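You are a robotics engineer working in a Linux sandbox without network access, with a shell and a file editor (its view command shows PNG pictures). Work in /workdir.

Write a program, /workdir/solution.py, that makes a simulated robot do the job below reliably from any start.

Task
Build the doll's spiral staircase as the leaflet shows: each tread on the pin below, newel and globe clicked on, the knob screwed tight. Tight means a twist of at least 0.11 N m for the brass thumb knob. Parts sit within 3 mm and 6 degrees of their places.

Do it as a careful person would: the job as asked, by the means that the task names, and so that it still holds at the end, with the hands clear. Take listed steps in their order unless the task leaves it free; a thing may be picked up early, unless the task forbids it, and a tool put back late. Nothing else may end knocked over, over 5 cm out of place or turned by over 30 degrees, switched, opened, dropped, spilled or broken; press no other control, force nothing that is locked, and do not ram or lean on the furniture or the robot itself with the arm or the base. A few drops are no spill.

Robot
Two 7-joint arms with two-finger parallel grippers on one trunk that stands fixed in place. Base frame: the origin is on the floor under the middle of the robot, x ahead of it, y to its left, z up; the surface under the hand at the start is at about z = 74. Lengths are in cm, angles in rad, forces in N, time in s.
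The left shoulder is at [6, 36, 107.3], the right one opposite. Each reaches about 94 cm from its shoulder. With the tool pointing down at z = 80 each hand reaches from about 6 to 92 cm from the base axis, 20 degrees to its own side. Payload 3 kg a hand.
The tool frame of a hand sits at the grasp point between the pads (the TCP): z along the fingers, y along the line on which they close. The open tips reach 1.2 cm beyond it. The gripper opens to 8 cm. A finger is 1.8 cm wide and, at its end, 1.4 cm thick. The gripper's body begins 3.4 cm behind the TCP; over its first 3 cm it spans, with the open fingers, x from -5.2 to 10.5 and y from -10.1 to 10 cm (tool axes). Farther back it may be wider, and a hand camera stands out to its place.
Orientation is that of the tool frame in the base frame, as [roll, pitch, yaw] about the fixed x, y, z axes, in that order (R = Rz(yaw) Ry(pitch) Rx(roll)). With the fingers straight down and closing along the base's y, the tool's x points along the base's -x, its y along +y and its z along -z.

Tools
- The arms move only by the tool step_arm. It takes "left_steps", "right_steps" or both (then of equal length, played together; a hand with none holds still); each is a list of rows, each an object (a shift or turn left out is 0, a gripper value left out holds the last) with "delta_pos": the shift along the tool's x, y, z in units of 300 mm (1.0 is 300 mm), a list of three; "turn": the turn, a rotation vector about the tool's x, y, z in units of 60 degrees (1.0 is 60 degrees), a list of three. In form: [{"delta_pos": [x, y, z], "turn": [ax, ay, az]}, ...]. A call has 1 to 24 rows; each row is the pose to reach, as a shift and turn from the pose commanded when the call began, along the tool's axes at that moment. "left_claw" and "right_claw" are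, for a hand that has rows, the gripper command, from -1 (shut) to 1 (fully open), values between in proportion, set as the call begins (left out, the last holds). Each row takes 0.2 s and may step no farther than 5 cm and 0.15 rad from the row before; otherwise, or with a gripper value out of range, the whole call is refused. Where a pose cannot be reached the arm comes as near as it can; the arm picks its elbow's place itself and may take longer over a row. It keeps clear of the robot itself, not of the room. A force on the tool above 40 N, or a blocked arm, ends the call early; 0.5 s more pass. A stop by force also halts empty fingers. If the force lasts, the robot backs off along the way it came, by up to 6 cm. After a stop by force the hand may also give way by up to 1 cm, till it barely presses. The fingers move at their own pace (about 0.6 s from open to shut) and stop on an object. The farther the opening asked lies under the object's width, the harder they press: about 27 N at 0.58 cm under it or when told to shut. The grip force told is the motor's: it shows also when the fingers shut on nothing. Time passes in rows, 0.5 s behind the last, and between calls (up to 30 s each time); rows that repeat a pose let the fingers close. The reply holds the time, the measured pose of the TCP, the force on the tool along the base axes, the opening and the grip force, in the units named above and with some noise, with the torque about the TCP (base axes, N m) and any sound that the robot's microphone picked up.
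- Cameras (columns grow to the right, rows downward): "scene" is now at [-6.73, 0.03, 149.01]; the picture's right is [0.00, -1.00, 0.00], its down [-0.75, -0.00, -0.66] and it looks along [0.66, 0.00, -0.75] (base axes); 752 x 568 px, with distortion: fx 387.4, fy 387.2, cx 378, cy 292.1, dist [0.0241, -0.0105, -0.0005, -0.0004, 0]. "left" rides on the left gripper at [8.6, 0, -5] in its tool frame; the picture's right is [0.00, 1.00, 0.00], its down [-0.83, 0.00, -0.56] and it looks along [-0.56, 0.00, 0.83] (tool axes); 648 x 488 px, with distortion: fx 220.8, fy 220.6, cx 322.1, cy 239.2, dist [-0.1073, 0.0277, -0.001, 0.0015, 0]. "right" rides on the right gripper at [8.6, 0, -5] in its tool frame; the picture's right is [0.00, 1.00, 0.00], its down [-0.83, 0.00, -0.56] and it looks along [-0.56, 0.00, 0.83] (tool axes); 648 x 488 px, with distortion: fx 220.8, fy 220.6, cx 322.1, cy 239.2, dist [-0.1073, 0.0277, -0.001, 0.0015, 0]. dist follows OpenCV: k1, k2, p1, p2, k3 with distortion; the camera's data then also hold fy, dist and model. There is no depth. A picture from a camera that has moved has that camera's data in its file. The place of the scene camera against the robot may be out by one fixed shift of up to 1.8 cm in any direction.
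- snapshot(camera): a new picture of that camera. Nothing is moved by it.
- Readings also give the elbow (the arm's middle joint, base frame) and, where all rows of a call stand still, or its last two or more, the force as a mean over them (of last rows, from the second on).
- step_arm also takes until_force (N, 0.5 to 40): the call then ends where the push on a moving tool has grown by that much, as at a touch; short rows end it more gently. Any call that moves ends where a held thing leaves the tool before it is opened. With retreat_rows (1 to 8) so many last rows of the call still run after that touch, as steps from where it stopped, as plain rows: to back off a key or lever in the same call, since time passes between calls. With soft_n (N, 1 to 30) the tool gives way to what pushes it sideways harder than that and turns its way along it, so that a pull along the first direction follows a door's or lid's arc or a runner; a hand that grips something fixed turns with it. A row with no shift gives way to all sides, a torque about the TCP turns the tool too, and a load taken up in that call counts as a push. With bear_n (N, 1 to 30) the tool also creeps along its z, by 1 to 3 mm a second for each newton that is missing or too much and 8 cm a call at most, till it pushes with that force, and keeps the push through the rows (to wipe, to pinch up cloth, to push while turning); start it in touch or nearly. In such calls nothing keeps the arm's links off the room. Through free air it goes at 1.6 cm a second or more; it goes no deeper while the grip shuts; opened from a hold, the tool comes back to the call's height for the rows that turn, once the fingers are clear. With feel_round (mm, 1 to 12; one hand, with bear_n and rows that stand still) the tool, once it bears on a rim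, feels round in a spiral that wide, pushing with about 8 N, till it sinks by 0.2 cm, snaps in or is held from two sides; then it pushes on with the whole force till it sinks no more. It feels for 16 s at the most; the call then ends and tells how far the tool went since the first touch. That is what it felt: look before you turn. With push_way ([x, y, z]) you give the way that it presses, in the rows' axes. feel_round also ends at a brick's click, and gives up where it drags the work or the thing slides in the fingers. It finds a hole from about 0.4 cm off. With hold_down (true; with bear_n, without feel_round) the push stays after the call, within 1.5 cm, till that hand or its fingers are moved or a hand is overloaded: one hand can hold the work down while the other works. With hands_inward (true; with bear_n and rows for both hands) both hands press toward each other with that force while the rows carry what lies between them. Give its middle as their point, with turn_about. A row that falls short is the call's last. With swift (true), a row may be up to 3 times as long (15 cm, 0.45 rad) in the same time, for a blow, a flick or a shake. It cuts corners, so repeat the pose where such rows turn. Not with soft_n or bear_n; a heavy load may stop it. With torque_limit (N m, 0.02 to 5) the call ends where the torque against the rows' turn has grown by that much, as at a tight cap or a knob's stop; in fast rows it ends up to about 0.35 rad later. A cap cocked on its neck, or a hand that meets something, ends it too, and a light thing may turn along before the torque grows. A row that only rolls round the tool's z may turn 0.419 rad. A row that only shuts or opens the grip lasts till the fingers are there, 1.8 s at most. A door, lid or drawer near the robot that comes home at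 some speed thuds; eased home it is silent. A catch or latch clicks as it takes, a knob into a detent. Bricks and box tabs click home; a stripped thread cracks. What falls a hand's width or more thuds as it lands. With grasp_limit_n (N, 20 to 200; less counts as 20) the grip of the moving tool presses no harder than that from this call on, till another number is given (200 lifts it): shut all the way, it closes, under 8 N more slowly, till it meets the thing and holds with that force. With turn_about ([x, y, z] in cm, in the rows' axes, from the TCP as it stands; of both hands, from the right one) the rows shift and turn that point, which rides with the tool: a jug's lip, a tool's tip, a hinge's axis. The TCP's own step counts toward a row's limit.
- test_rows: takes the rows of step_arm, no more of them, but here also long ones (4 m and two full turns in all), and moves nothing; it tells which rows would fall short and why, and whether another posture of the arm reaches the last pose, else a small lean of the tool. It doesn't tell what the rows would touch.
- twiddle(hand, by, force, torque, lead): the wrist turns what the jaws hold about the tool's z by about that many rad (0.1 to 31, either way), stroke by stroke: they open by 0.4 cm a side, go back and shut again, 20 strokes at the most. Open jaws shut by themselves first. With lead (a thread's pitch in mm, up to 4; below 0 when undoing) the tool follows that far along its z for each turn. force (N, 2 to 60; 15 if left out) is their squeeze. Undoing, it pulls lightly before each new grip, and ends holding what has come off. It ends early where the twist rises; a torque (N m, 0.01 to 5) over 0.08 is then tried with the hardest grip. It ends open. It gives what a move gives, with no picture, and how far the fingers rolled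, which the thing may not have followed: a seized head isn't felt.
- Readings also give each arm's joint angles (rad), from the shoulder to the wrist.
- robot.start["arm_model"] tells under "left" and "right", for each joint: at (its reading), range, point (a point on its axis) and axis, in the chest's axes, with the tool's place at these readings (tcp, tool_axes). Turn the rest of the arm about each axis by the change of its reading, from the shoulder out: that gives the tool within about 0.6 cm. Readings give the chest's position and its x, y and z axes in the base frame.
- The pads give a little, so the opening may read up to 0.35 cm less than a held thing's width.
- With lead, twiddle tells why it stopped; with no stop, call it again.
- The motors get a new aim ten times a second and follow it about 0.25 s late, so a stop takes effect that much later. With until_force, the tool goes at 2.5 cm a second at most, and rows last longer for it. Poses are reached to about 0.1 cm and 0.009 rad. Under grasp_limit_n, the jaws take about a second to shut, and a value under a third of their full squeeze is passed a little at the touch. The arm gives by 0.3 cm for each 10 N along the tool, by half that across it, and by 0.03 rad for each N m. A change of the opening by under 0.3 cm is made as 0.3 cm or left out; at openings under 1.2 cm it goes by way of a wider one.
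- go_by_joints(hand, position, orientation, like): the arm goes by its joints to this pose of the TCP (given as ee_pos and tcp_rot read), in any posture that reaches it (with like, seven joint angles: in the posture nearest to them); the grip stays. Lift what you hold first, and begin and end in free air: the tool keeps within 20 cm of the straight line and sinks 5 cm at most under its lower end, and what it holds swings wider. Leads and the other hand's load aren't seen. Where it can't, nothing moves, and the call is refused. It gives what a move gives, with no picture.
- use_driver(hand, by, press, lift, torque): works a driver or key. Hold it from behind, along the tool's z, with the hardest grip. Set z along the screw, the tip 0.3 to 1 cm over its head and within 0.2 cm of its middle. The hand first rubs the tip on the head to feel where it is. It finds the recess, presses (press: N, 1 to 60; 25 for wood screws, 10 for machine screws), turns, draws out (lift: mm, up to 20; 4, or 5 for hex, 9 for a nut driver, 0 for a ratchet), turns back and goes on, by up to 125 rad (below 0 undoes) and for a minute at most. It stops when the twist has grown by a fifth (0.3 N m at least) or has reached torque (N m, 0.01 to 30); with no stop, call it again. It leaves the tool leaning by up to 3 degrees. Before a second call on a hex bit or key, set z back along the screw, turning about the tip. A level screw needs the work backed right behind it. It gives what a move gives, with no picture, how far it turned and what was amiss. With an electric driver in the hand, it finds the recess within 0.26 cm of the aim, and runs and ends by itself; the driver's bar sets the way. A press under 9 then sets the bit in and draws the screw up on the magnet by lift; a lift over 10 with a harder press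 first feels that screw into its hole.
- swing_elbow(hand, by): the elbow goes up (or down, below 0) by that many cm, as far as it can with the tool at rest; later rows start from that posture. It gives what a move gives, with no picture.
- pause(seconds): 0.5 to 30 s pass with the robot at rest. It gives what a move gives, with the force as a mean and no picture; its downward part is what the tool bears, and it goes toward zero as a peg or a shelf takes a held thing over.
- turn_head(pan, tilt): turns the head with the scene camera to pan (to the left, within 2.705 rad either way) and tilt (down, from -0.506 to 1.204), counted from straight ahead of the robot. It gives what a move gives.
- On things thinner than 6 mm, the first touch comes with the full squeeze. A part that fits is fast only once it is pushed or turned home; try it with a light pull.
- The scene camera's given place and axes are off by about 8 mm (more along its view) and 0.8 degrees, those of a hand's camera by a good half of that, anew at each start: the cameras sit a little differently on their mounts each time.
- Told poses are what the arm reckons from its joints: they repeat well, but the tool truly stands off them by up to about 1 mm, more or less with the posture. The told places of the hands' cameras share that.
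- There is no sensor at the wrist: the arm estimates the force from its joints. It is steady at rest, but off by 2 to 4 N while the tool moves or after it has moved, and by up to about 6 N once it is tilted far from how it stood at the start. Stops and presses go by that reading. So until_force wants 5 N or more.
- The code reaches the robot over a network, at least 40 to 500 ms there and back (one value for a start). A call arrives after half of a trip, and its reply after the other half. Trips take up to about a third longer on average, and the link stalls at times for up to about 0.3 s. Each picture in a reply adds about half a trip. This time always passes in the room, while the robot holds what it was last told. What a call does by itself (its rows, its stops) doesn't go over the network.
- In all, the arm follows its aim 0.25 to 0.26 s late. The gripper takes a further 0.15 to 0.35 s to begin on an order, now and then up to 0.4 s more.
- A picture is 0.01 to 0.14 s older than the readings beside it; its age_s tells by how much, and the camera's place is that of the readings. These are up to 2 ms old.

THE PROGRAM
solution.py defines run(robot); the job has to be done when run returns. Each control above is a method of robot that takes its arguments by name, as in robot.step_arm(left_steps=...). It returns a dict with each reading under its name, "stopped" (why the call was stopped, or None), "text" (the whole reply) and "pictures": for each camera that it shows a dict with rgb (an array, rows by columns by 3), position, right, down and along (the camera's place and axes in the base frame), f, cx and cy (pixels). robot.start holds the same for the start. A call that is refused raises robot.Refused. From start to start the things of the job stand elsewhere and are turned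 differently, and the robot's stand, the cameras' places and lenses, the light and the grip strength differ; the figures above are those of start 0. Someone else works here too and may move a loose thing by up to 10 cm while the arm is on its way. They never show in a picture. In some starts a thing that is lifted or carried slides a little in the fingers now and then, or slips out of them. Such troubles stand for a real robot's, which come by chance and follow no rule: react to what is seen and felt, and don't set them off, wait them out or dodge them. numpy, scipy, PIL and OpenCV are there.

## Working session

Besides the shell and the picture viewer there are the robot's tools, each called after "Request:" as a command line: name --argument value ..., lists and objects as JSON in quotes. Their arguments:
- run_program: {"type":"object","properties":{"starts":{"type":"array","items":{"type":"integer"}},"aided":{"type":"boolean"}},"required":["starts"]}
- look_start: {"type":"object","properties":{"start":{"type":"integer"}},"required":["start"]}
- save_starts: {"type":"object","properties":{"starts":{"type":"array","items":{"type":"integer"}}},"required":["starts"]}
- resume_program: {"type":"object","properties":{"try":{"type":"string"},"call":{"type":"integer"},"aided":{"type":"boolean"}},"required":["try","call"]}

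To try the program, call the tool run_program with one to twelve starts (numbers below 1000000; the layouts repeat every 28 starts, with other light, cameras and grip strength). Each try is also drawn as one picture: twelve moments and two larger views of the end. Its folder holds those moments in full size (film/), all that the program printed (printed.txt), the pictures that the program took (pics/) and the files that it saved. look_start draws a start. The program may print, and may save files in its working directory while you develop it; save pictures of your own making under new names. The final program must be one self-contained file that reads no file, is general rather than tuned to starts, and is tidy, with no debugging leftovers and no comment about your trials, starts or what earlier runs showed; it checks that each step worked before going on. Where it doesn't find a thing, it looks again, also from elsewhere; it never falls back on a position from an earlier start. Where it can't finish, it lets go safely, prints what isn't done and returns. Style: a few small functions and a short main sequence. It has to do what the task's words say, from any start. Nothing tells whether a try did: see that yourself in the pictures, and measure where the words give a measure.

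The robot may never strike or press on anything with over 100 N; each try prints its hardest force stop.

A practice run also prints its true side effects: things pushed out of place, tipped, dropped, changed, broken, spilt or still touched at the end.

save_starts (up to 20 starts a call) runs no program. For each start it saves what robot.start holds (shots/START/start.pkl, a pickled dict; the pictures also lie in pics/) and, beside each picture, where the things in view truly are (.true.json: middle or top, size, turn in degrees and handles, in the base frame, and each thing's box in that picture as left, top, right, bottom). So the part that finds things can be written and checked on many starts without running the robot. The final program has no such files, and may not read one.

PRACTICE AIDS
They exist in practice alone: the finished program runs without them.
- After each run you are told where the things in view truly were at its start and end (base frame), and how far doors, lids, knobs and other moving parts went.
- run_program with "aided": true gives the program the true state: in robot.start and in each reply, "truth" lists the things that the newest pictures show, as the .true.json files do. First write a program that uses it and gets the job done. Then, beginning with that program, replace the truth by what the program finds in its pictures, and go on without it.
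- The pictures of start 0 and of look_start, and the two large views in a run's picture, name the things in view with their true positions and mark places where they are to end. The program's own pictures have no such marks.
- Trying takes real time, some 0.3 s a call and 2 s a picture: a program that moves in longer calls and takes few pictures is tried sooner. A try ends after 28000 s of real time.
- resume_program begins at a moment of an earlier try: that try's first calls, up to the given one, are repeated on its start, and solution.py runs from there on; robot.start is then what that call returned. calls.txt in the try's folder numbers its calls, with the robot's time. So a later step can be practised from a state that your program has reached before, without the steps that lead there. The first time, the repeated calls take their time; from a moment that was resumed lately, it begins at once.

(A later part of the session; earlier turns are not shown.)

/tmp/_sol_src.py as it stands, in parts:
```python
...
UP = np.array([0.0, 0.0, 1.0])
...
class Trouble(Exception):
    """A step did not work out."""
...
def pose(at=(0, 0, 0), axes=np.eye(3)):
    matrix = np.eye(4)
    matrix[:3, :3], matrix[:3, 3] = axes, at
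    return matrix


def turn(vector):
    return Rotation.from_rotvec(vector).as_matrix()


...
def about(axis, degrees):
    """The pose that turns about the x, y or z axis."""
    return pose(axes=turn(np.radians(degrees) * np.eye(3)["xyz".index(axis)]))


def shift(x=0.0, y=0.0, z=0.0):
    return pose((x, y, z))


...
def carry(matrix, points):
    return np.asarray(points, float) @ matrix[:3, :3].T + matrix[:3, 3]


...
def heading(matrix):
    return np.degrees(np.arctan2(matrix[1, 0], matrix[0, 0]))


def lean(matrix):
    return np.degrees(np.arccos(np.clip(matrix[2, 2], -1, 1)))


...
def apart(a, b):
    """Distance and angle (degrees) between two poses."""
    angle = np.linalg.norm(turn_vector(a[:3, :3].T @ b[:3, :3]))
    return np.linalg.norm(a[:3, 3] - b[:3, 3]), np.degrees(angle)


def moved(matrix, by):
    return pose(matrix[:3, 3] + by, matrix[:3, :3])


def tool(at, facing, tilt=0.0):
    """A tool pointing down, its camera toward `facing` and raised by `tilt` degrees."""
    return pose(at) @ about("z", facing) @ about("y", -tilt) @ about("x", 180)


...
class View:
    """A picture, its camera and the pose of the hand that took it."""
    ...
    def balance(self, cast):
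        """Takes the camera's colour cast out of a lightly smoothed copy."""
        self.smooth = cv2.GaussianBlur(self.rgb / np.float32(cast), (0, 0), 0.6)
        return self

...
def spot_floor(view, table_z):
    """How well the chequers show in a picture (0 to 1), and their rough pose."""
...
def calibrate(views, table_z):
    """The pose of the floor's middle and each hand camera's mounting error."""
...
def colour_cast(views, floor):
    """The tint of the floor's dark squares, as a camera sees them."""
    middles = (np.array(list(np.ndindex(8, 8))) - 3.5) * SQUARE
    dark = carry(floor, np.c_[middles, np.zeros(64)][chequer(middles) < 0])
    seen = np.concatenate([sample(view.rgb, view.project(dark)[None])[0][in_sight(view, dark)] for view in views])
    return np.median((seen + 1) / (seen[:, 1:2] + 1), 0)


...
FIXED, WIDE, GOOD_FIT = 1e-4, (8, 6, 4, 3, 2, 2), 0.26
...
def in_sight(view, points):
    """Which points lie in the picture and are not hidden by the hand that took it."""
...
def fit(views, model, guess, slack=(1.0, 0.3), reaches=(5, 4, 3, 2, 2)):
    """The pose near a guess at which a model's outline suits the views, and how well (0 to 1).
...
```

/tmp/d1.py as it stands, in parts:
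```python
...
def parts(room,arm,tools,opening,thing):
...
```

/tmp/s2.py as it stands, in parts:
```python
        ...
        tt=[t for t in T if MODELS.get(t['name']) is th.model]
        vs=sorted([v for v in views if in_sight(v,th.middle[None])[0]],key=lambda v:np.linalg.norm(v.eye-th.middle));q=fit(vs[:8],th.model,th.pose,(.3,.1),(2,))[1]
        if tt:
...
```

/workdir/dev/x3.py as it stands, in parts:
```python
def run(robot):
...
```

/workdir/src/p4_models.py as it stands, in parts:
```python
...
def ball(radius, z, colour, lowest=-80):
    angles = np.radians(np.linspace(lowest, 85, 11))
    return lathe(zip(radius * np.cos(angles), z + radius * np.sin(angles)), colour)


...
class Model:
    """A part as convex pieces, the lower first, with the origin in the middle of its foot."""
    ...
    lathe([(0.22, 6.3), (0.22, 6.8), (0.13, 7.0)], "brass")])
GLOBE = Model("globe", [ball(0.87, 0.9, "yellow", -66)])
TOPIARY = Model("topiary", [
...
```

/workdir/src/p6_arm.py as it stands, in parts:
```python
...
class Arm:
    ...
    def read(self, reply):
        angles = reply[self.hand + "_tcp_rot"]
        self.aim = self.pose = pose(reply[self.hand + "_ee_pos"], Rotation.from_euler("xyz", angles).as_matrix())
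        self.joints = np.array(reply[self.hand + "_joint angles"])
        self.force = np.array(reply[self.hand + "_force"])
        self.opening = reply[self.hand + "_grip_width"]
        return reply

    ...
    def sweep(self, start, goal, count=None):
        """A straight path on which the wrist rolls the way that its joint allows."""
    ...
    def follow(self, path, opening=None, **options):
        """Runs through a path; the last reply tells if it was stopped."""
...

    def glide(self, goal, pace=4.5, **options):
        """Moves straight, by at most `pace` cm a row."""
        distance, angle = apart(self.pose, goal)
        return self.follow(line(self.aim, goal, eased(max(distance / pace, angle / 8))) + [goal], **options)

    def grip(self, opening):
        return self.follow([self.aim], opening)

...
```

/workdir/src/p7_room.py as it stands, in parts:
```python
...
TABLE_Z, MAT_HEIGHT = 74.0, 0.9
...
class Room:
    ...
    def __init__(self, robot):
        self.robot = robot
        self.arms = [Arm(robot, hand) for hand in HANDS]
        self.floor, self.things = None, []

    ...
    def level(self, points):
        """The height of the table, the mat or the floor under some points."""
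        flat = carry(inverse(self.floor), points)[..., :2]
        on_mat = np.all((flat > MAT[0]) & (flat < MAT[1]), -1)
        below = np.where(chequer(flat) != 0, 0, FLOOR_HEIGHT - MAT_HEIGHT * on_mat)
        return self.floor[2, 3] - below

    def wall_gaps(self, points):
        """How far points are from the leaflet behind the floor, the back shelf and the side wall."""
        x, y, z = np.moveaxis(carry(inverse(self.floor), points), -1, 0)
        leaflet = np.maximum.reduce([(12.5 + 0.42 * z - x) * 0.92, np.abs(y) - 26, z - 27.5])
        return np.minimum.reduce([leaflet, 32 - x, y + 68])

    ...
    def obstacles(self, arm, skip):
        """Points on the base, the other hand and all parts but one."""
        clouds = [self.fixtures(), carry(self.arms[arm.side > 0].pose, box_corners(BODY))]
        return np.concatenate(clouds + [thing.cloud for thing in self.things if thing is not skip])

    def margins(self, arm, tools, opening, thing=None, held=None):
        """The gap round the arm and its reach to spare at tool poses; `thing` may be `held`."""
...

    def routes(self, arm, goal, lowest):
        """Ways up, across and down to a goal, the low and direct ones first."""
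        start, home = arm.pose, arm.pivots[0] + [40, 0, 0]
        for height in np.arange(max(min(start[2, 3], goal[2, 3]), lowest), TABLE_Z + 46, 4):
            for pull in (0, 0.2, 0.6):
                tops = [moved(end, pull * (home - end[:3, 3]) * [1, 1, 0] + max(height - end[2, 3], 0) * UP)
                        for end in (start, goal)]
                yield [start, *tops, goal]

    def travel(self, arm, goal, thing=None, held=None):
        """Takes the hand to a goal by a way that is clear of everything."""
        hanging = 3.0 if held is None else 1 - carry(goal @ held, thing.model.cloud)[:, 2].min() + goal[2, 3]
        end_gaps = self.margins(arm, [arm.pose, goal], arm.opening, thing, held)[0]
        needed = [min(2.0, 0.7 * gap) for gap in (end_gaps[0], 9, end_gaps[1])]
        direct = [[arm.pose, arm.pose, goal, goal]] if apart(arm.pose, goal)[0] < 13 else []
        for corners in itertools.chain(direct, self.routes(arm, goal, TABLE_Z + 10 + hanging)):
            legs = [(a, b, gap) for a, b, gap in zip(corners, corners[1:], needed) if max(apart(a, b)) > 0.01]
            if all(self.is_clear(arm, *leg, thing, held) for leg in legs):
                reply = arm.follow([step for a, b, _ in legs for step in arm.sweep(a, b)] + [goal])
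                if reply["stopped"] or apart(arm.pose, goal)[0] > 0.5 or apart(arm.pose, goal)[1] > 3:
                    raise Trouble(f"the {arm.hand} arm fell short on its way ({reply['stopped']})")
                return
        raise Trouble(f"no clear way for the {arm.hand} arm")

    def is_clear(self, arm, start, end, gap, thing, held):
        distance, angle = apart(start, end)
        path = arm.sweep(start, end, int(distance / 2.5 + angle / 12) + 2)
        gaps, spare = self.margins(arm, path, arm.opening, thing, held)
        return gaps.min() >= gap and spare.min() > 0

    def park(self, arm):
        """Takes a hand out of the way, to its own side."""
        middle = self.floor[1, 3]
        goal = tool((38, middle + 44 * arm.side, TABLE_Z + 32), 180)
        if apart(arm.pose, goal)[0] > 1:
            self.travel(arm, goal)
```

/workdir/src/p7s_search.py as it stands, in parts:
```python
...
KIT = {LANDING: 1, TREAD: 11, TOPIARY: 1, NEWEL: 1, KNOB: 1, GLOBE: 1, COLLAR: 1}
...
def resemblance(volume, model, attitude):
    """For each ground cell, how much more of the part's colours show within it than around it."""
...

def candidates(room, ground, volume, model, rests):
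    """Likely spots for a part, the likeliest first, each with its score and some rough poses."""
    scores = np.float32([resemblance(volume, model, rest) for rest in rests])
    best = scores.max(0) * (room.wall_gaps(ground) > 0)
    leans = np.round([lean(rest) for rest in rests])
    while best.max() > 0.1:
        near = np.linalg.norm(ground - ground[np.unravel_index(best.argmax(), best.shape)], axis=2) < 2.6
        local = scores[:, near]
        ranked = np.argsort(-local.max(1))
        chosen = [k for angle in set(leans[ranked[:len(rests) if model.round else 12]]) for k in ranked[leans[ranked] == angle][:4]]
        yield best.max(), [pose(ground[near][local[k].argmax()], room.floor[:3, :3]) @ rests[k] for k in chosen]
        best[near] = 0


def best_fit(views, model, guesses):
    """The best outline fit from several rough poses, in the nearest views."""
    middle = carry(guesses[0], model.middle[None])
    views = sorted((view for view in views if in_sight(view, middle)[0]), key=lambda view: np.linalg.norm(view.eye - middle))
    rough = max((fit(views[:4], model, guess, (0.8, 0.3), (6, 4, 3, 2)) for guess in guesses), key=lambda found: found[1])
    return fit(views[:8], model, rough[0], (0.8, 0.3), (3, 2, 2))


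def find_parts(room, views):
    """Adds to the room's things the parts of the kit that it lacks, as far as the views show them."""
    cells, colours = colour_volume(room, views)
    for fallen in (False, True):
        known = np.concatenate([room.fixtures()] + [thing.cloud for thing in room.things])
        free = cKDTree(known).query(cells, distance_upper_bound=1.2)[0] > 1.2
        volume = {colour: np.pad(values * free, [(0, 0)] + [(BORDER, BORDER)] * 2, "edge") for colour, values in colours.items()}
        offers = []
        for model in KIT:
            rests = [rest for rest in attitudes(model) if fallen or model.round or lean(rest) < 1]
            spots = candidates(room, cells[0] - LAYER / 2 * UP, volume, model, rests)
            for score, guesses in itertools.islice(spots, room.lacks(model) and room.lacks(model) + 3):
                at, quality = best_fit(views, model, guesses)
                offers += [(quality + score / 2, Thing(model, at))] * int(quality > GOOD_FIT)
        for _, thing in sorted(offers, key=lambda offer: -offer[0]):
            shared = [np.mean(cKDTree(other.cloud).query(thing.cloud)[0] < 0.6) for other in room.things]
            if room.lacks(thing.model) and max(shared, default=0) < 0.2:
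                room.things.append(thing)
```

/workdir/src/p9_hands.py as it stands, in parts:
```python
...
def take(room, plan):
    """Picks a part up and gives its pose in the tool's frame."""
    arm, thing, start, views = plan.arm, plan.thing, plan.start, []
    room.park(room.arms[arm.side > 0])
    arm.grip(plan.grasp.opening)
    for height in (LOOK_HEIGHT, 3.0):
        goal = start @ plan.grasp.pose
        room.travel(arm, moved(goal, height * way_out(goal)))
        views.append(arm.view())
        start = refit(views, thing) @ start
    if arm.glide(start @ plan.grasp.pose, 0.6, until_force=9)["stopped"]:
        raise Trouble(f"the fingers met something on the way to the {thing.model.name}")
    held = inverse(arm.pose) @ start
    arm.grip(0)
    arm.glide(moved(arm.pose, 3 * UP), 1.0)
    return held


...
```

View /tmp/a.png

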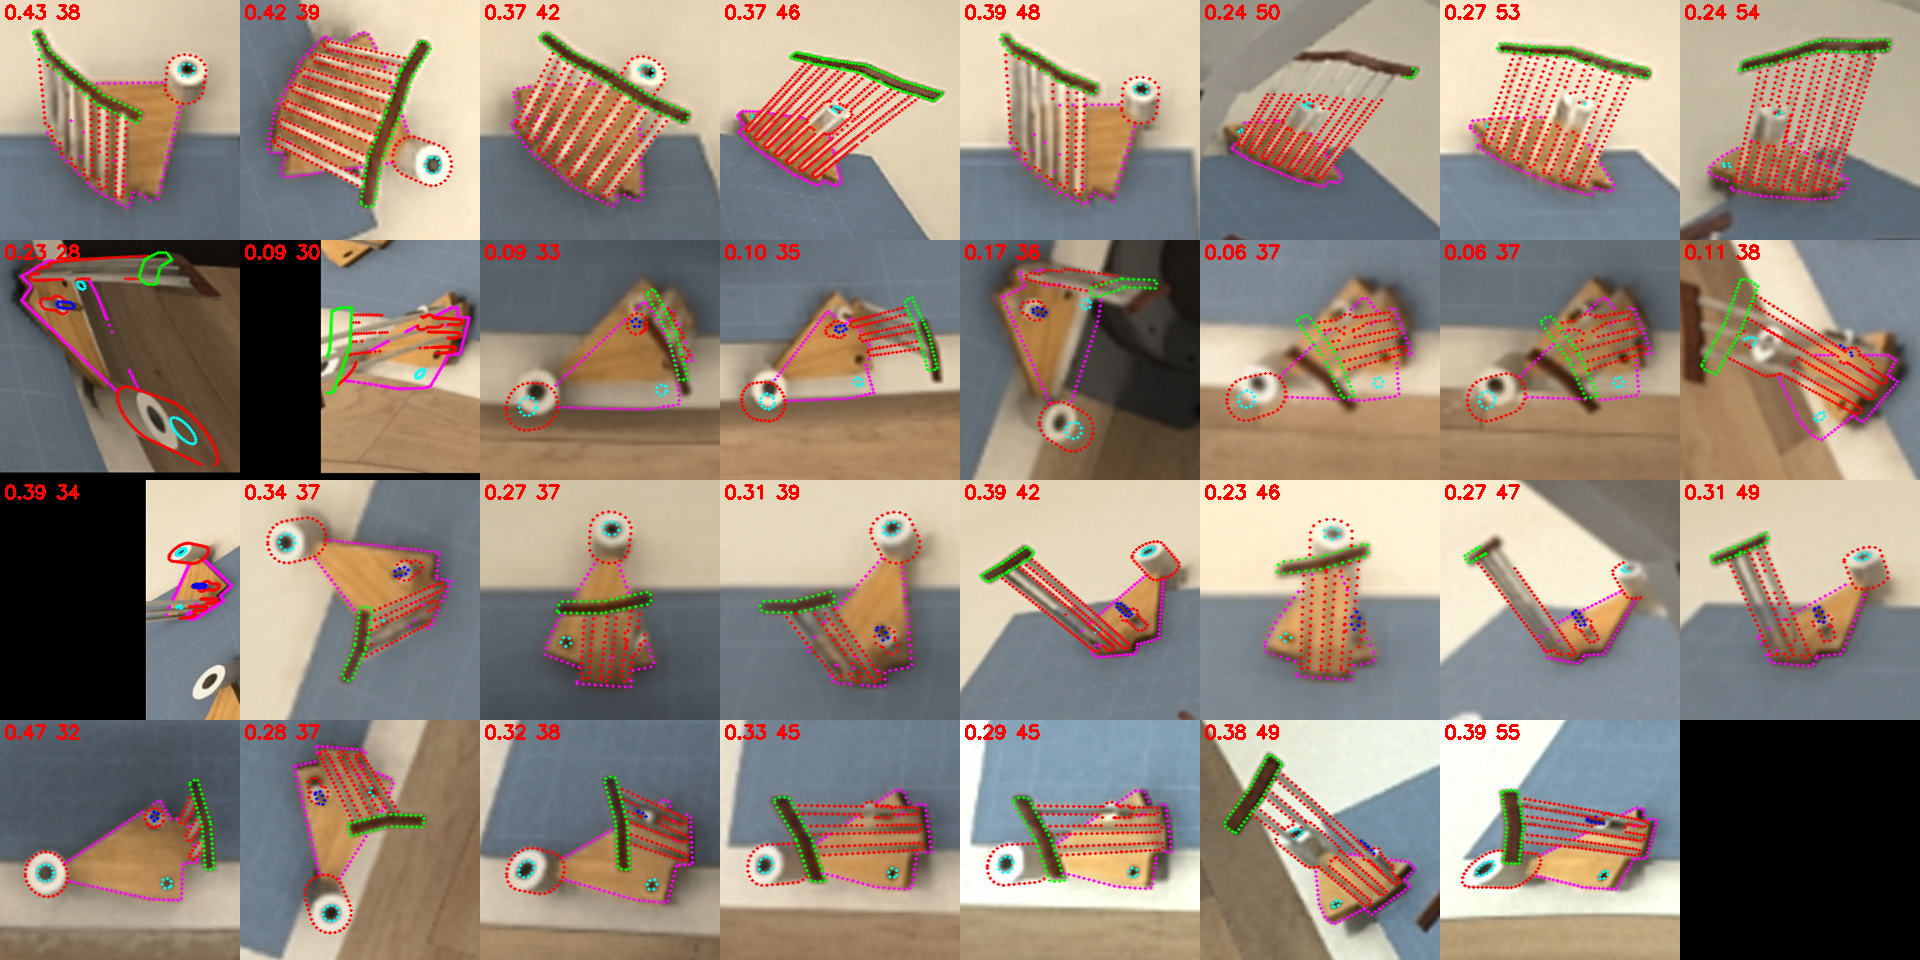

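```bash
cd /workdir && python - <<'E'
s=open('src/p7s_search.py').read()
a=s.index("def candidates(");b=s.index("def find_parts(")
s=s[:a]+'''def grounded(room, model, at):
    """A pose set down on the ground and, where it overhangs a step, also tipped over that."""
    cloud = carry(at, model.cloud)
    foot = cloud[cloud[:, 2] < cloud[:, 2].min() + 0.3]
    centre, levels = foot.mean(0), room.level(foot)
    slope = np.linalg.lstsq((foot - centre)[:, :2], levels - levels.mean(), rcond=0.1)[0]
    for tip in [np.zeros(3), np.cross([*slope, 0], UP)][:1 + (np.ptp(levels) > 0)]:
        tipped = pose(centre, turn(tip)) @ pose(-centre) @ at
        cloud = carry(tipped, model.cloud)
        yield moved(tipped, (room.level(cloud) - cloud[:, 2]).max() * UP)


def candidates(room, ground, volume, model, rests):
    """Likely spots for a part, the likeliest first, each with its score and some rough poses."""
    scores = np.float32([resemblance(volume, model, rest) for rest in rests])
    best = scores.max(0) * (room.wall_gaps(ground) > 0)
    leans = np.round([lean(rest) for rest in rests])
    while best.max() > 0.1:
        near = np.linalg.norm(ground - ground[np.unravel_index(best.argmax(), best.shape)], axis=2) < 2.6
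        local = scores[:, near]
        ranked = np.argsort(-local.max(1))[:len(rests) if model.round else 16]
        chosen = [k for angle in np.unique(leans) for k in ranked[leans[ranked] == angle][:4]]
        rough = [pose(ground[near][local[k].argmax()], room.floor[:3, :3]) @ rests[k] for k in chosen]
        yield best.max(), [at for guess in rough for at in grounded(room, model, guess)]
        best[near] = 0


def best_fit(room, views, model, guesses):
    """The best outline fit from several rough poses; a part that stands flat is set level."""
    middle = carry(guesses[0], model.middle[None])
    views = [view for view in views if in_sight(view, middle)[0]]
    views.sort(key=lambda view: np.linalg.norm(view.eye - middle))
    rough = max((fit(views[:4], model, guess, (0.8, 0.3), WIDE[1:5]) for guess in guesses), key=lambda found: found[1])
    at, quality = fit(views[:7], model, rough[0], (0.8, 0.3), WIDE[2:])
    flat, *overhanging = grounded(room, model, pose(at[:3, 3]) @ about("z", heading(at)))
    if lean(at) < (5 if overhanging else 20) and apart(at, flat)[0] < 0.6:
        return fit(views[:7], model, flat, LEVEL, WIDE[2:])
    return at, quality


'''+s[b:]
s=s.replace("best_fit(views, model, guesses)\n                offers","best_fit(room, views, model, guesses)\n                offers")
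s=s.replace("KIT = {","LEVEL = ((0.4, 0.4, 0.05), (FIXED, FIXED, 0.15))\nKIT = {")
s=s.rstrip()+'''


# Where the hand cameras look from, in the floor's frame and mirrored for the right hand: x, y, z, facing, tilt.
LOOKOUTS = [(-25, 38, 24, 180, 0), (-12, 38, 24, 180, 0), (-2, 32, 24, 180, 0), (-12, 19, 24, 180, 0),
            (-25, 19, 24, 180, 0), (-28, 2, 22, 180, 0), (-18, 4, 21, 170, 0), (-18, 0, 34, 180, 25),
            (-6, 18, 34, 110, 30), (-2, 21, 21, 95, 5)]
MORE_LOOKOUTS = [(-30, 48, 22, 170, 10), (-16, 50, 22, 170, 10), (-3, 46, 22, 170, 0), (2, 36, 22, 110, 15),
                 (-14, 30, 22, 150, 25), (-22, 26, 20, 120, 25), (-24, 8, 19, 180, 20), (-8, 10, 34, 180, 15)]
CAMERA = np.array([8.6, 0, -5])


def survey(room, lookouts):
    """Pictures from those lookouts that each hand can reach."""
    views = []
    for arm in room.arms:
        room.park(arm.other)
        arm.grip(8)
        for x, y, z, facing, tilt in lookouts:
            goal = room.floor @ tool((x, arm.side * y, z), arm.side * facing, tilt) @ shift(*-CAMERA)
            route = np.min(room.margins(arm, [goal], 8)) > 2.5 and room.route(arm, goal)
            if route:
                arm.run(route)
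                views.append(arm.view())
    return views


def take_stock(room, views=None):
    """Finds all the loose parts anew."""
    views = views or survey(room, LOOKOUTS)
    for more in ([], MORE_LOOKOUTS):
        views += survey(room, more) if more else []
        room.things = [thing for thing in room.things if thing.placed]
        find_parts(room, views)
        if not any(map(room.lacks, KIT)):
            break


def find_floor(room):
    """Draws the hands back and finds the floor roughly, turning the head if need be."""
    for arm in room.arms:
        arm.glide(moved(arm.pose, max(TABLE_Z + 33 - arm.pose[2, 3], 0) * UP))
        arm.run(arm.sweep(arm.pose, tool((38, 42 * arm.side, TABLE_Z + 33), 180)))
    for pan in (0.0, 0.5, -0.5):
        room.robot.turn_head(pan=pan, tilt=0.85)
        score, floor = spot_floor(View(room.robot.snapshot(camera="scene")["pictures"]["scene"]), TABLE_Z)
        if score > 0.3:
            return floor
    raise Trouble("the chequered floor is not in sight")


def get_bearings(room):
    """Finds the floor, calibrates the hand cameras on it and finds the parts."""
    room.floor = find_floor(room)
    views = survey(room, LOOKOUTS)
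    room.floor, mounts = calibrate(views, TABLE_Z)
    for arm in room.arms:
        own = [view for view in views if view.hand == arm.hand]
        arm.mount, arm.cast = mounts[arm.hand], colour_cast(own, room.floor)
        for view in own:
            view.balance(arm.cast)
    take_stock(room, views)


'''
open('src/p7s_search.py','w').write(s)

s=open('src/p7_room.py').read()
a=s.index("    def travel(");b=s.index("    def is_clear(")
s=s[:a]+'''    def route(self, arm, goal, thing=None, held=None):
        """A path to a goal that is clear of everything, if there is one."""
        hanging = 3.0 if held is None else 1 - carry(goal @ held, thing.model.cloud)[:, 2].min() + goal[2, 3]
        end_gaps = self.margins(arm, [arm.pose, goal], arm.opening, thing, held)[0]
        needed = [min(2.0, 0.7 * gap, gap - 0.1) for gap in (end_gaps[0], 9, end_gaps[1])]
        direct = [[arm.pose, arm.pose, goal, goal]] if apart(arm.pose, goal)[0] < 25 else []
        for corners in itertools.chain(direct, self.detours(arm, goal, TABLE_Z + 10 + hanging)):
            legs = [(a, b, gap) for a, b, gap in zip(corners, corners[1:], needed) if max(apart(a, b)) > 0.01]
            if all(self.is_clear(arm, *leg, thing, held) for leg in legs):
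                return [step for a, b, _ in legs for step in arm.sweep(a, b)] + [goal]
        return None

    def travel(self, arm, goal, thing=None, held=None):
        path = self.route(arm, goal, thing, held)
        if not path:
            raise Trouble(f"no clear way for the {arm.hand} arm")
        arm.run(path)

'''+s[b:]
s=s.replace("def routes(self","def detours(self").replace("self.arms[arm.side > 0].pose","arm.other.pose")
s=s.replace("""        self.floor, self.things = None, []""","""        self.arms[0].other, self.arms[1].other = self.arms[::-1]
        self.floor, self.things = None, []""")
open('src/p7_room.py','w').write(s)
s=open('src/p6_arm.py').read()
s=s.replace('''    def glide(''','''    def run(self, path):
        """Runs through a path in free air; it must get to the end."""
        stopped = self.follow(path)["stopped"]
        distance, angle = apart(self.pose, path[-1])
        if stopped or distance > 0.5 or angle > 3:
            raise Trouble(f"the {self.hand} arm fell short on its way ({stopped or 'out of reach'})")

    def glide(''')
open('src/p6_arm.py','w').write(s)
s=open('src/p9_hands.py').read()
s=s.replace("room.arms[arm.side > 0]","arm.other")
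open('src/p9_hands.py','w').write(s)
s=open('src/p4_models.py').read()
s=s.replace('GLOBE = Model("globe", [ball(0.87, 0.9, "yellow", -66)])','GLOBE = Model("globe", [ball(0.9, 1.0, "yellow")])')
open('src/p4_models.py','w').write(s)
E
sed -i 's/q=fit(vs\[:8\]/q=fit(vs[:7]/' /tmp/s2.py; python /tmp/s2.py 3 5 10 14 17 21 | cut -c1-420
```

```text
3 time 30 lacks ['landing']
    new q0.75 d0.1 l0/0 | top q0.62 d0.1 l0/0 | tre q0.60 d0.1 l0/0 h-0 | tre q0.57 d0.1 l0/0 h-0 | tre q0.60 d0.0 l0/0 h0 | col q0.60 d0.1 l0/0 | tre q0.58 d0.1 l0/0 h-0 | tre q0.55 d0.1 l0/0 h-0 | kno q0.48 d0.1 l0/0 | tre q0.60 d0.1 l0/0 h-0 | tre q0.52 d0.1 l0/0 h1 | tre q0.48 d0.2 l0/0 h-1 | tre q0.48 d0.1 l0/0 h0 | globe q0.38 l0 [43.685  6.852 74.774] | tre q0.45 d0.2 l0/0 h-1 | tre q0.40 d0.2 l0/0 h1
5 time 24 lacks ['tread']
    new q0.59 d0.1 l0/0 | kno q0.50 d0.1 l0/0 | tre q0.46 d0.1 l0/0 h-0 | tre q0.46 d0.1 l0/0 h-0 | tre q0.45 d0.2 l0/0 h-0 | tre q0.47 d0.1 l0/0 h1 | top q0.51 d0.1 l91/90 | tre q0.47 d0.2 l0/0 h0 | tre q0.42 d0.1 l0/0 h0 | col q0.49 d0.1 l0/0 | tre q0.43 d0.2 l0/0 h0 | tre q0.41 d0.2 l0/0 h-0 | tre q0.39 d0.1 l16/17 h-1 | lan q0.31 d0.1 l0/0 h-1 | tre q0.36 d0.2 l18/18 h1 | globe q0.35 l0 [ 58.144 -17.372  74.786]
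10 time 25 lacks []
    new q0.65 d0.1 l0/0 | kno q0.53 d0.3 l39/34 | tre q0.52 d0.1 l0/0 h0 | tre q0.51 d0.1 l0/0 h0 | col q0.55 d0.2 l87/90 | tre q0.48 d0.1 l0/0 h0 | tre q0.48 d0.1 l0/0 h-0 | tre q0.43 d0.2 l0/0 h-0 | tre q0.43 d0.0 l0/0 h-0 | top q0.47 d0.1 l0/0 | tre q0.42 d0.1 l0/0 h-0 | tre q0.41 d0.3 l0/0 h3 | tre q0.45 d0.1 l0/0 h0 | tre q0.41 d0.2 l19/19 h-1 | globe q0.35 l0 [47.998  9.562 74.794] | tre q0.48 d0.1 l0/0 h-0 | l
14 time 20 lacks []
    new q0.62 d0.1 l0/0 | tre q0.51 d0.1 l0/0 h0 | tre q0.46 d0.0 l0/0 h0 | tre q0.46 d0.1 l0/0 h-0 | tre q0.47 d0.1 l0/0 h0 | tre q0.45 d0.1 l0/0 h0 | kno q0.42 d0.2 l47/40 | tre q0.42 d0.1 l0/0 h0 | top q0.46 d0.2 l0/0 | tre q0.38 d0.1 l0/0 h1 | col q0.45 d0.2 l178/0 | tre q0.40 d0.1 l0/0 h-0 | globe q0.47 l0 [ 69.    -39.387  74.779] | tre q0.37 d0.2 l0/0 h-1 | lan q0.34 d0.1 l0/0 h-1 | tre q0.34 d0.2 l19/17 h-0 |
17 time 27 lacks ['tread']
    new q0.64 d0.1 l0/0 | tre q0.55 d0.1 l0/0 h-0 | tre q0.52 d0.1 l0/0 h-0 | tre q0.51 d0.0 l0/0 h-0 | tre q0.49 d0.1 l0/0 h-1 | tre q0.51 d0.1 l0/0 h1 | col q0.55 d0.2 l94/90 | top q0.53 d0.2 l0/0 | tre q0.48 d0.2 l0/0 h1 | tre q0.47 d0.1 l0/0 h0 | tre q0.45 d0.1 l0/0 h0 | tre q0.43 d0.1 l0/0 h1 | kno q0.43 d0.0 l0/0 | tre q0.40 d0.2 l0/0 h0 | globe q0.36 l0 [62.08  -9.815 74.794] | lan q0.39 d0.2 l10/9 h1
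21 time 22 lacks []
    new q0.51 d0.0 l0/0 | tre q0.44 d0.1 l0/0 h-0 | tre q0.47 d0.2 l0/0 h0 | tre q0.42 d0.1 l0/0 h-0 | col q0.46 d0.0 l0/0 | lan q0.41 d0.1 l0/0 h-1 | kno q0.38 d0.2 l51/34 | top q0.43 d0.1 l0/0 | tre q0.40 d0.0 l17/18 h-1 | tre q0.37 d0.1 l0/0 h-0 | tre q0.36 d0.2 l0/0 h0 | tre q0.34 d0.1 l0/0 h1 | tre q0.30 d0.1 l0/0 h-0 | tre q0.30 d0.2 l0/0 h0 | globe q0.41 l0 [ 64.934 -41.425  74.764] | tre q0.41 d0.1 l0/0 h-0 |
```

```bash
cd /workdir; ls; wc -l src/*.py dev/*.py; cat src/p1_geometry.py src/p2_view.py src/p3_floor.py
```

```text
dev
pics
runs
shots
solution.py
src
start0
states
   93 src/p1_geometry.py
   70 src/p2_view.py
  100 src/p3_floor.py
  107 src/p4_models.py
  131 src/p5_fit.py
  144 src/p6_arm.py
  145 src/p7_room.py
  186 src/p7s_search.py
  128 src/p8_plan.py
   64 src/p9_hands.py
   55 dev/base.py
    8 dev/build.py
   21 dev/cal0.py
   40 dev/cal1.py
   20 dev/cases.py
   11 dev/crop.py
   58 dev/data.py
   54 dev/devhooks.py
   18 dev/meas.py
   12 dev/mont.py
   28 dev/notes.py
    6 dev/sol.py
    9 dev/t1.py
   31 dev/t9.py
   13 dev/treadpar.py
   42 dev/tune.py
   42 dev/x1.py
   32 dev/x2.py
   23 dev/x3.py
   33 dev/x_exp.py
   31 dev/x_survey.py
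 1755 total
"""Builds the doll's spiral staircase in the order of its leaflet.

Lengths are in cm. A pose is a 4 x 4 matrix in the robot's base frame. The
chequered floor calibrates the hand cameras; every part is then found by fitting
a model of its outline to pictures, on the table, in the hand and in its place.
"""
import copy
import itertools

import cv2
import numpy as np
from scipy.optimize import least_squares
from scipy.spatial import ConvexHull, cKDTree
from scipy.spatial.transform import Rotation

UP = np.array([0.0, 0.0, 1.0])
HANDS = ("left", "right")


class Trouble(Exception):
    """A step did not work out."""


# ---------------------------------------------------------------- geometry

def unit(v):
    v = np.asarray(v, float)
    return v / np.maximum(np.linalg.norm(v, axis=-1, keepdims=True), 1e-12)


def pose(at=(0, 0, 0), axes=np.eye(3)):
    matrix = np.eye(4)
    matrix[:3, :3], matrix[:3, 3] = axes, at
    return matrix


def turn(vector):
    return Rotation.from_rotvec(vector).as_matrix()


def turn_vector(axes):
    return Rotation.from_matrix(axes).as_rotvec()


def about(axis, degrees):
    """The pose that turns about the x, y or z axis."""
    return pose(axes=turn(np.radians(degrees) * np.eye(3)["xyz".index(axis)]))


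def shift(x=0.0, y=0.0, z=0.0):
    return pose((x, y, z))


def inverse(matrix):
    return pose(-matrix[:3, :3].T @ matrix[:3, 3], matrix[:3, :3].T)


def carry(matrix, points):
    return np.asarray(points, float) @ matrix[:3, :3].T + matrix[:3, 3]


def polar(radius, degrees, z=0.0):
    angle = np.radians(degrees)
    return np.stack(np.broadcast_arrays(radius * np.cos(angle), radius * np.sin(angle), z), -1)


def heading(matrix):
    return np.degrees(np.arctan2(matrix[1, 0], matrix[0, 0]))


def lean(matrix):
    return np.degrees(np.arccos(np.clip(matrix[2, 2], -1, 1)))


def wrap(degrees):
    return (degrees + 180) % 360 - 180


def apart(a, b):
    """Distance and angle (degrees) between two poses."""
    angle = np.linalg.norm(turn_vector(a[:3, :3].T @ b[:3, :3]))
    return np.linalg.norm(a[:3, 3] - b[:3, 3]), np.degrees(angle)


def moved(matrix, by):
    return pose(matrix[:3, 3] + by, matrix[:3, :3])


def tool(at, facing, tilt=0.0):
    """A tool pointing down, its camera toward `facing` and raised by `tilt` degrees."""
    return pose(at) @ about("z", facing) @ about("y", -tilt) @ about("x", 180)


# ---------------------------------------------------------------- pictures

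class View:
    """A picture, its camera and the pose of the hand that took it."""

    def __init__(self, picture, hand=None, tool_pose=None, opening=8.0):
        self.rgb = np.asarray(picture["rgb"], np.float32)
        self.hand, self.tool, self.opening = hand, tool_pose, opening
        self.focus = np.array([picture["f"], picture.get("fy", picture["f"])])
        self.centre = np.array([picture["cx"], picture["cy"]])
        self.dist = np.array(picture.get("dist", np.zeros(5)), float)
        u, _, vt = np.linalg.svd(np.c_[picture["right"], picture["down"], picture["along"]])
        self.told = self.camera = pose(picture["position"], u @ vt)

    def correct(self, mount):
        """Applies the error of the camera's mount: a shift and a turn."""
        self.camera = self.told @ pose(mount[:3], turn(mount[3:]))
        return self

    def balance(self, cast):
        """Takes the camera's colour cast out of a lightly smoothed copy."""
        self.smooth = cv2.GaussianBlur(self.rgb / np.float32(cast), (0, 0), 0.6)
        return self

    def from_tool(self):
        """The same view in the frame of its tool, where a held part stands still."""
        view = copy.copy(self)
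        view.camera, view.tool = inverse(self.tool) @ self.camera, np.eye(4)
        return view

    @property
    def eye(self):
        return self.camera[:3, 3]

    def project(self, points):
        local = (np.asarray(points, float) - self.eye) @ self.camera[:3, :3]
        depth = np.maximum(local[..., 2], 0.3)
        x, y = np.clip(local[..., 0] / depth, -3, 3), np.clip(local[..., 1] / depth, -3, 3)
        k1, k2, p1, p2, k3 = self.dist
        r = x * x + y * y
        gain = 1 + r * (k1 + r * (k2 + r * k3))
        bent = (x * gain + 2 * p1 * x * y + p2 * (r + 2 * x * x),
                y * gain + 2 * p2 * x * y + p1 * (r + 2 * y * y))
        return np.stack(bent, -1) * self.focus + self.centre

    def rays(self, pixels):
        flat = ((np.asarray(pixels, float) - self.centre) / self.focus).reshape(-1, 1, 2)
        xy = cv2.undistortPointsIter(flat, np.eye(3), self.dist, None, None, (3, 30, 1e-9))
        return unit(np.c_[xy[:, 0], np.ones(len(xy))] @ self.camera[:3, :3].T)

    def on_level(self, pixels, z):
        rays = self.rays(pixels)
        return self.eye + rays * (z - self.eye[2]) / np.minimum(rays[:, 2:], -1e-3)

    def inside(self, pixels, margin=0):
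        size = np.array(self.rgb.shape[1::-1]) - 1
        return np.all((pixels >= margin) & (pixels <= size - margin), -1)


def sample(image, pixels):
    """Values of an image at a 2-d array of places; 0 outside it."""
    return cv2.remap(image, pixels.astype(np.float32), None, cv2.INTER_LINEAR)


def plan_view(view, image, frame, half, step):
    """An image laid flat on the x-y plane of a frame; rows run along its x."""
    x, y = np.meshgrid(*(np.arange(-h, h + step / 2, step) for h in half), indexing="ij")
    return sample(image, view.project(carry(frame, np.stack([x, y, 0 * x], -1))))


# ---------------------------------------------------------------- the chequered floor

SQUARE = np.array([2.3125, 2.5])
FLOOR_HEIGHT = 2.4


def chequer(points):
    """+1 on a light square, -1 on a dark one, 0 beside the floor."""
    cells = np.floor(points / SQUARE)
    return np.where(np.all((cells >= -4) & (cells < 4), -1), 1 - 2 * (cells.sum(-1) % 2), 0)


def spot_floor(view, table_z):
    """How well the chequers show in a picture (0 to 1), and their rough pose."""
    step, half, reach = 0.4, np.array([48.0, 56.0]), 13.2
    middle = shift(65, 0, table_z + FLOOR_HEIGHT)
    light = np.log(plan_view(view, view.rgb.mean(2), middle, half, step) + 20)
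    light = np.tanh(4 * (light - cv2.GaussianBlur(light, (0, 0), 2.5 / step)))
    line = np.arange(-reach, reach + step / 2, step)
    grid = np.stack(np.meshgrid(line, line, indexing="ij"), -1)
    best = (0.0, None)
    for yaw in range(-90, 90, 3):
        pattern = chequer(grid @ about("z", yaw)[:2, :2]).astype(np.float32)
        match = cv2.matchTemplate(light, pattern, cv2.TM_CCORR) / np.abs(pattern).sum()
        if match.max() > best[0]:
            at = np.array(np.unravel_index(match.argmax(), match.shape)) * step + reach - half
            best = (match.max(), middle @ shift(*at) @ about("z", yaw))
    return best


def chequer_corners(view, floor):
    """The corners seen near their expected places: on the floor, and in the picture."""
    step, half, size, slack = 0.05, 10.0, 12, 18
    flat = plan_view(view, view.rgb.mean(2), floor, (half, half), step)
    signs = np.sign(np.arange(-size, size + 1, dtype=np.float32))
    corners, seen = [], []
    for cell in itertools.product(range(-3, 4), repeat=2):
        row, col = np.rint((cell * SQUARE + half) / step).astype(int)
        span = size + slack
        patch = flat[row - span:row + span + 1, col - span:col + span + 1]
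        match = cv2.matchTemplate(patch, np.outer(signs, signs), cv2.TM_CCOEFF_NORMED)
        _, top, _, at = cv2.minMaxLoc(match * (-1) ** (sum(cell) % 2))
        if top > 0.82:
            guess = np.float32([[[col + at[0] - slack, row + at[1] - slack]]])
            exact = cv2.cornerSubPix(flat, guess, (8, 8), (-1, -1), (3, 30, 0.01))[0, 0]
            corners.append([*(cell * SQUARE), 0])
            seen.append([*(exact[::-1] * step - half), 0])
    return np.reshape(corners, (-1, 3)), view.project(carry(floor, np.reshape(seen, (-1, 3))))


def spot_pads(views):
    """Where the point between the open pads lies in the frame of that hand's camera."""
    views = [view.from_tool() for view in views]
    for view in views:
        view.opening = None
    at, _ = fit(views, PADS, np.eye(4), (0.5, FIXED), WIDE)
    return carry(inverse(views[0].camera), at[:3, 3])


def calibrate(views, table_z):
    """The pose of the floor's middle and each hand camera's mounting error."""
    spotted = [(view, *spot_floor(view, table_z)) for view in views]
    rough = max(spotted, key=lambda entry: entry[1])[2]
    guesses = {view: floor if abs(heading(inverse(rough) @ floor)) < 90 else floor @ about("z", 180)
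               for view, score, floor in spotted if score > 0.3 and apart(floor, rough)[0] < 2.2}

    def unpack(x):
        return rough @ pose(x[:3]) @ about("z", x[3]), dict(zip(HANDS, x[4:].reshape(2, 6)))

    def misfit(x):
        floor, mounts = unpack(x)
        errors = [(view.correct(mounts[view.hand]).project(carry(floor, corners)) - pixels).ravel()
                  for view, corners, pixels in seen]
        errors += [300 * (carry(view.correct(mounts[view.hand]).camera, at) - view.tool[:3, 3]) for view, at in pads]
        return np.concatenate(errors + [x[4:] / np.tile([0.5] * 3 + [0.01] * 3, 2)])

    x, pads = np.zeros(16), []
    for _ in range(3):
        seen = [(view, *chequer_corners(view, floor)) for view, floor in guesses.items()]
        seen = [entry for entry in seen if len(entry[1]) >= 12]
        if any(sum(entry[0].hand == hand for entry in seen) < 3 for hand in HANDS):
            raise Trouble("the chequered floor does not show well enough")
        x = least_squares(misfit, x, loss="soft_l1", f_scale=0.5, x_scale="jac").x
        floor, mounts = unpack(x)
        guesses = {view.correct(mounts[view.hand]): floor for view in views}
        own = [[view for view in views if view.hand == hand] for hand in HANDS]
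        pads = [(some[0], spot_pads(some)) for some in own]
    if np.median(np.abs(misfit(x))) > 0.8:
        raise Trouble("the pictures of the chequered floor disagree")
    return floor, mounts


def colour_cast(views, floor):
    """The tint of the floor's dark squares, as a camera sees them."""
    middles = (np.array(list(np.ndindex(8, 8))) - 3.5) * SQUARE
    dark = carry(floor, np.c_[middles, np.zeros(64)][chequer(middles) < 0])
    seen = np.concatenate([sample(view.rgb, view.project(dark)[None])[0][in_sight(view, dark)] for view in views])
    return np.median((seen + 1) / (seen[:, 1:2] + 1), 0)
```

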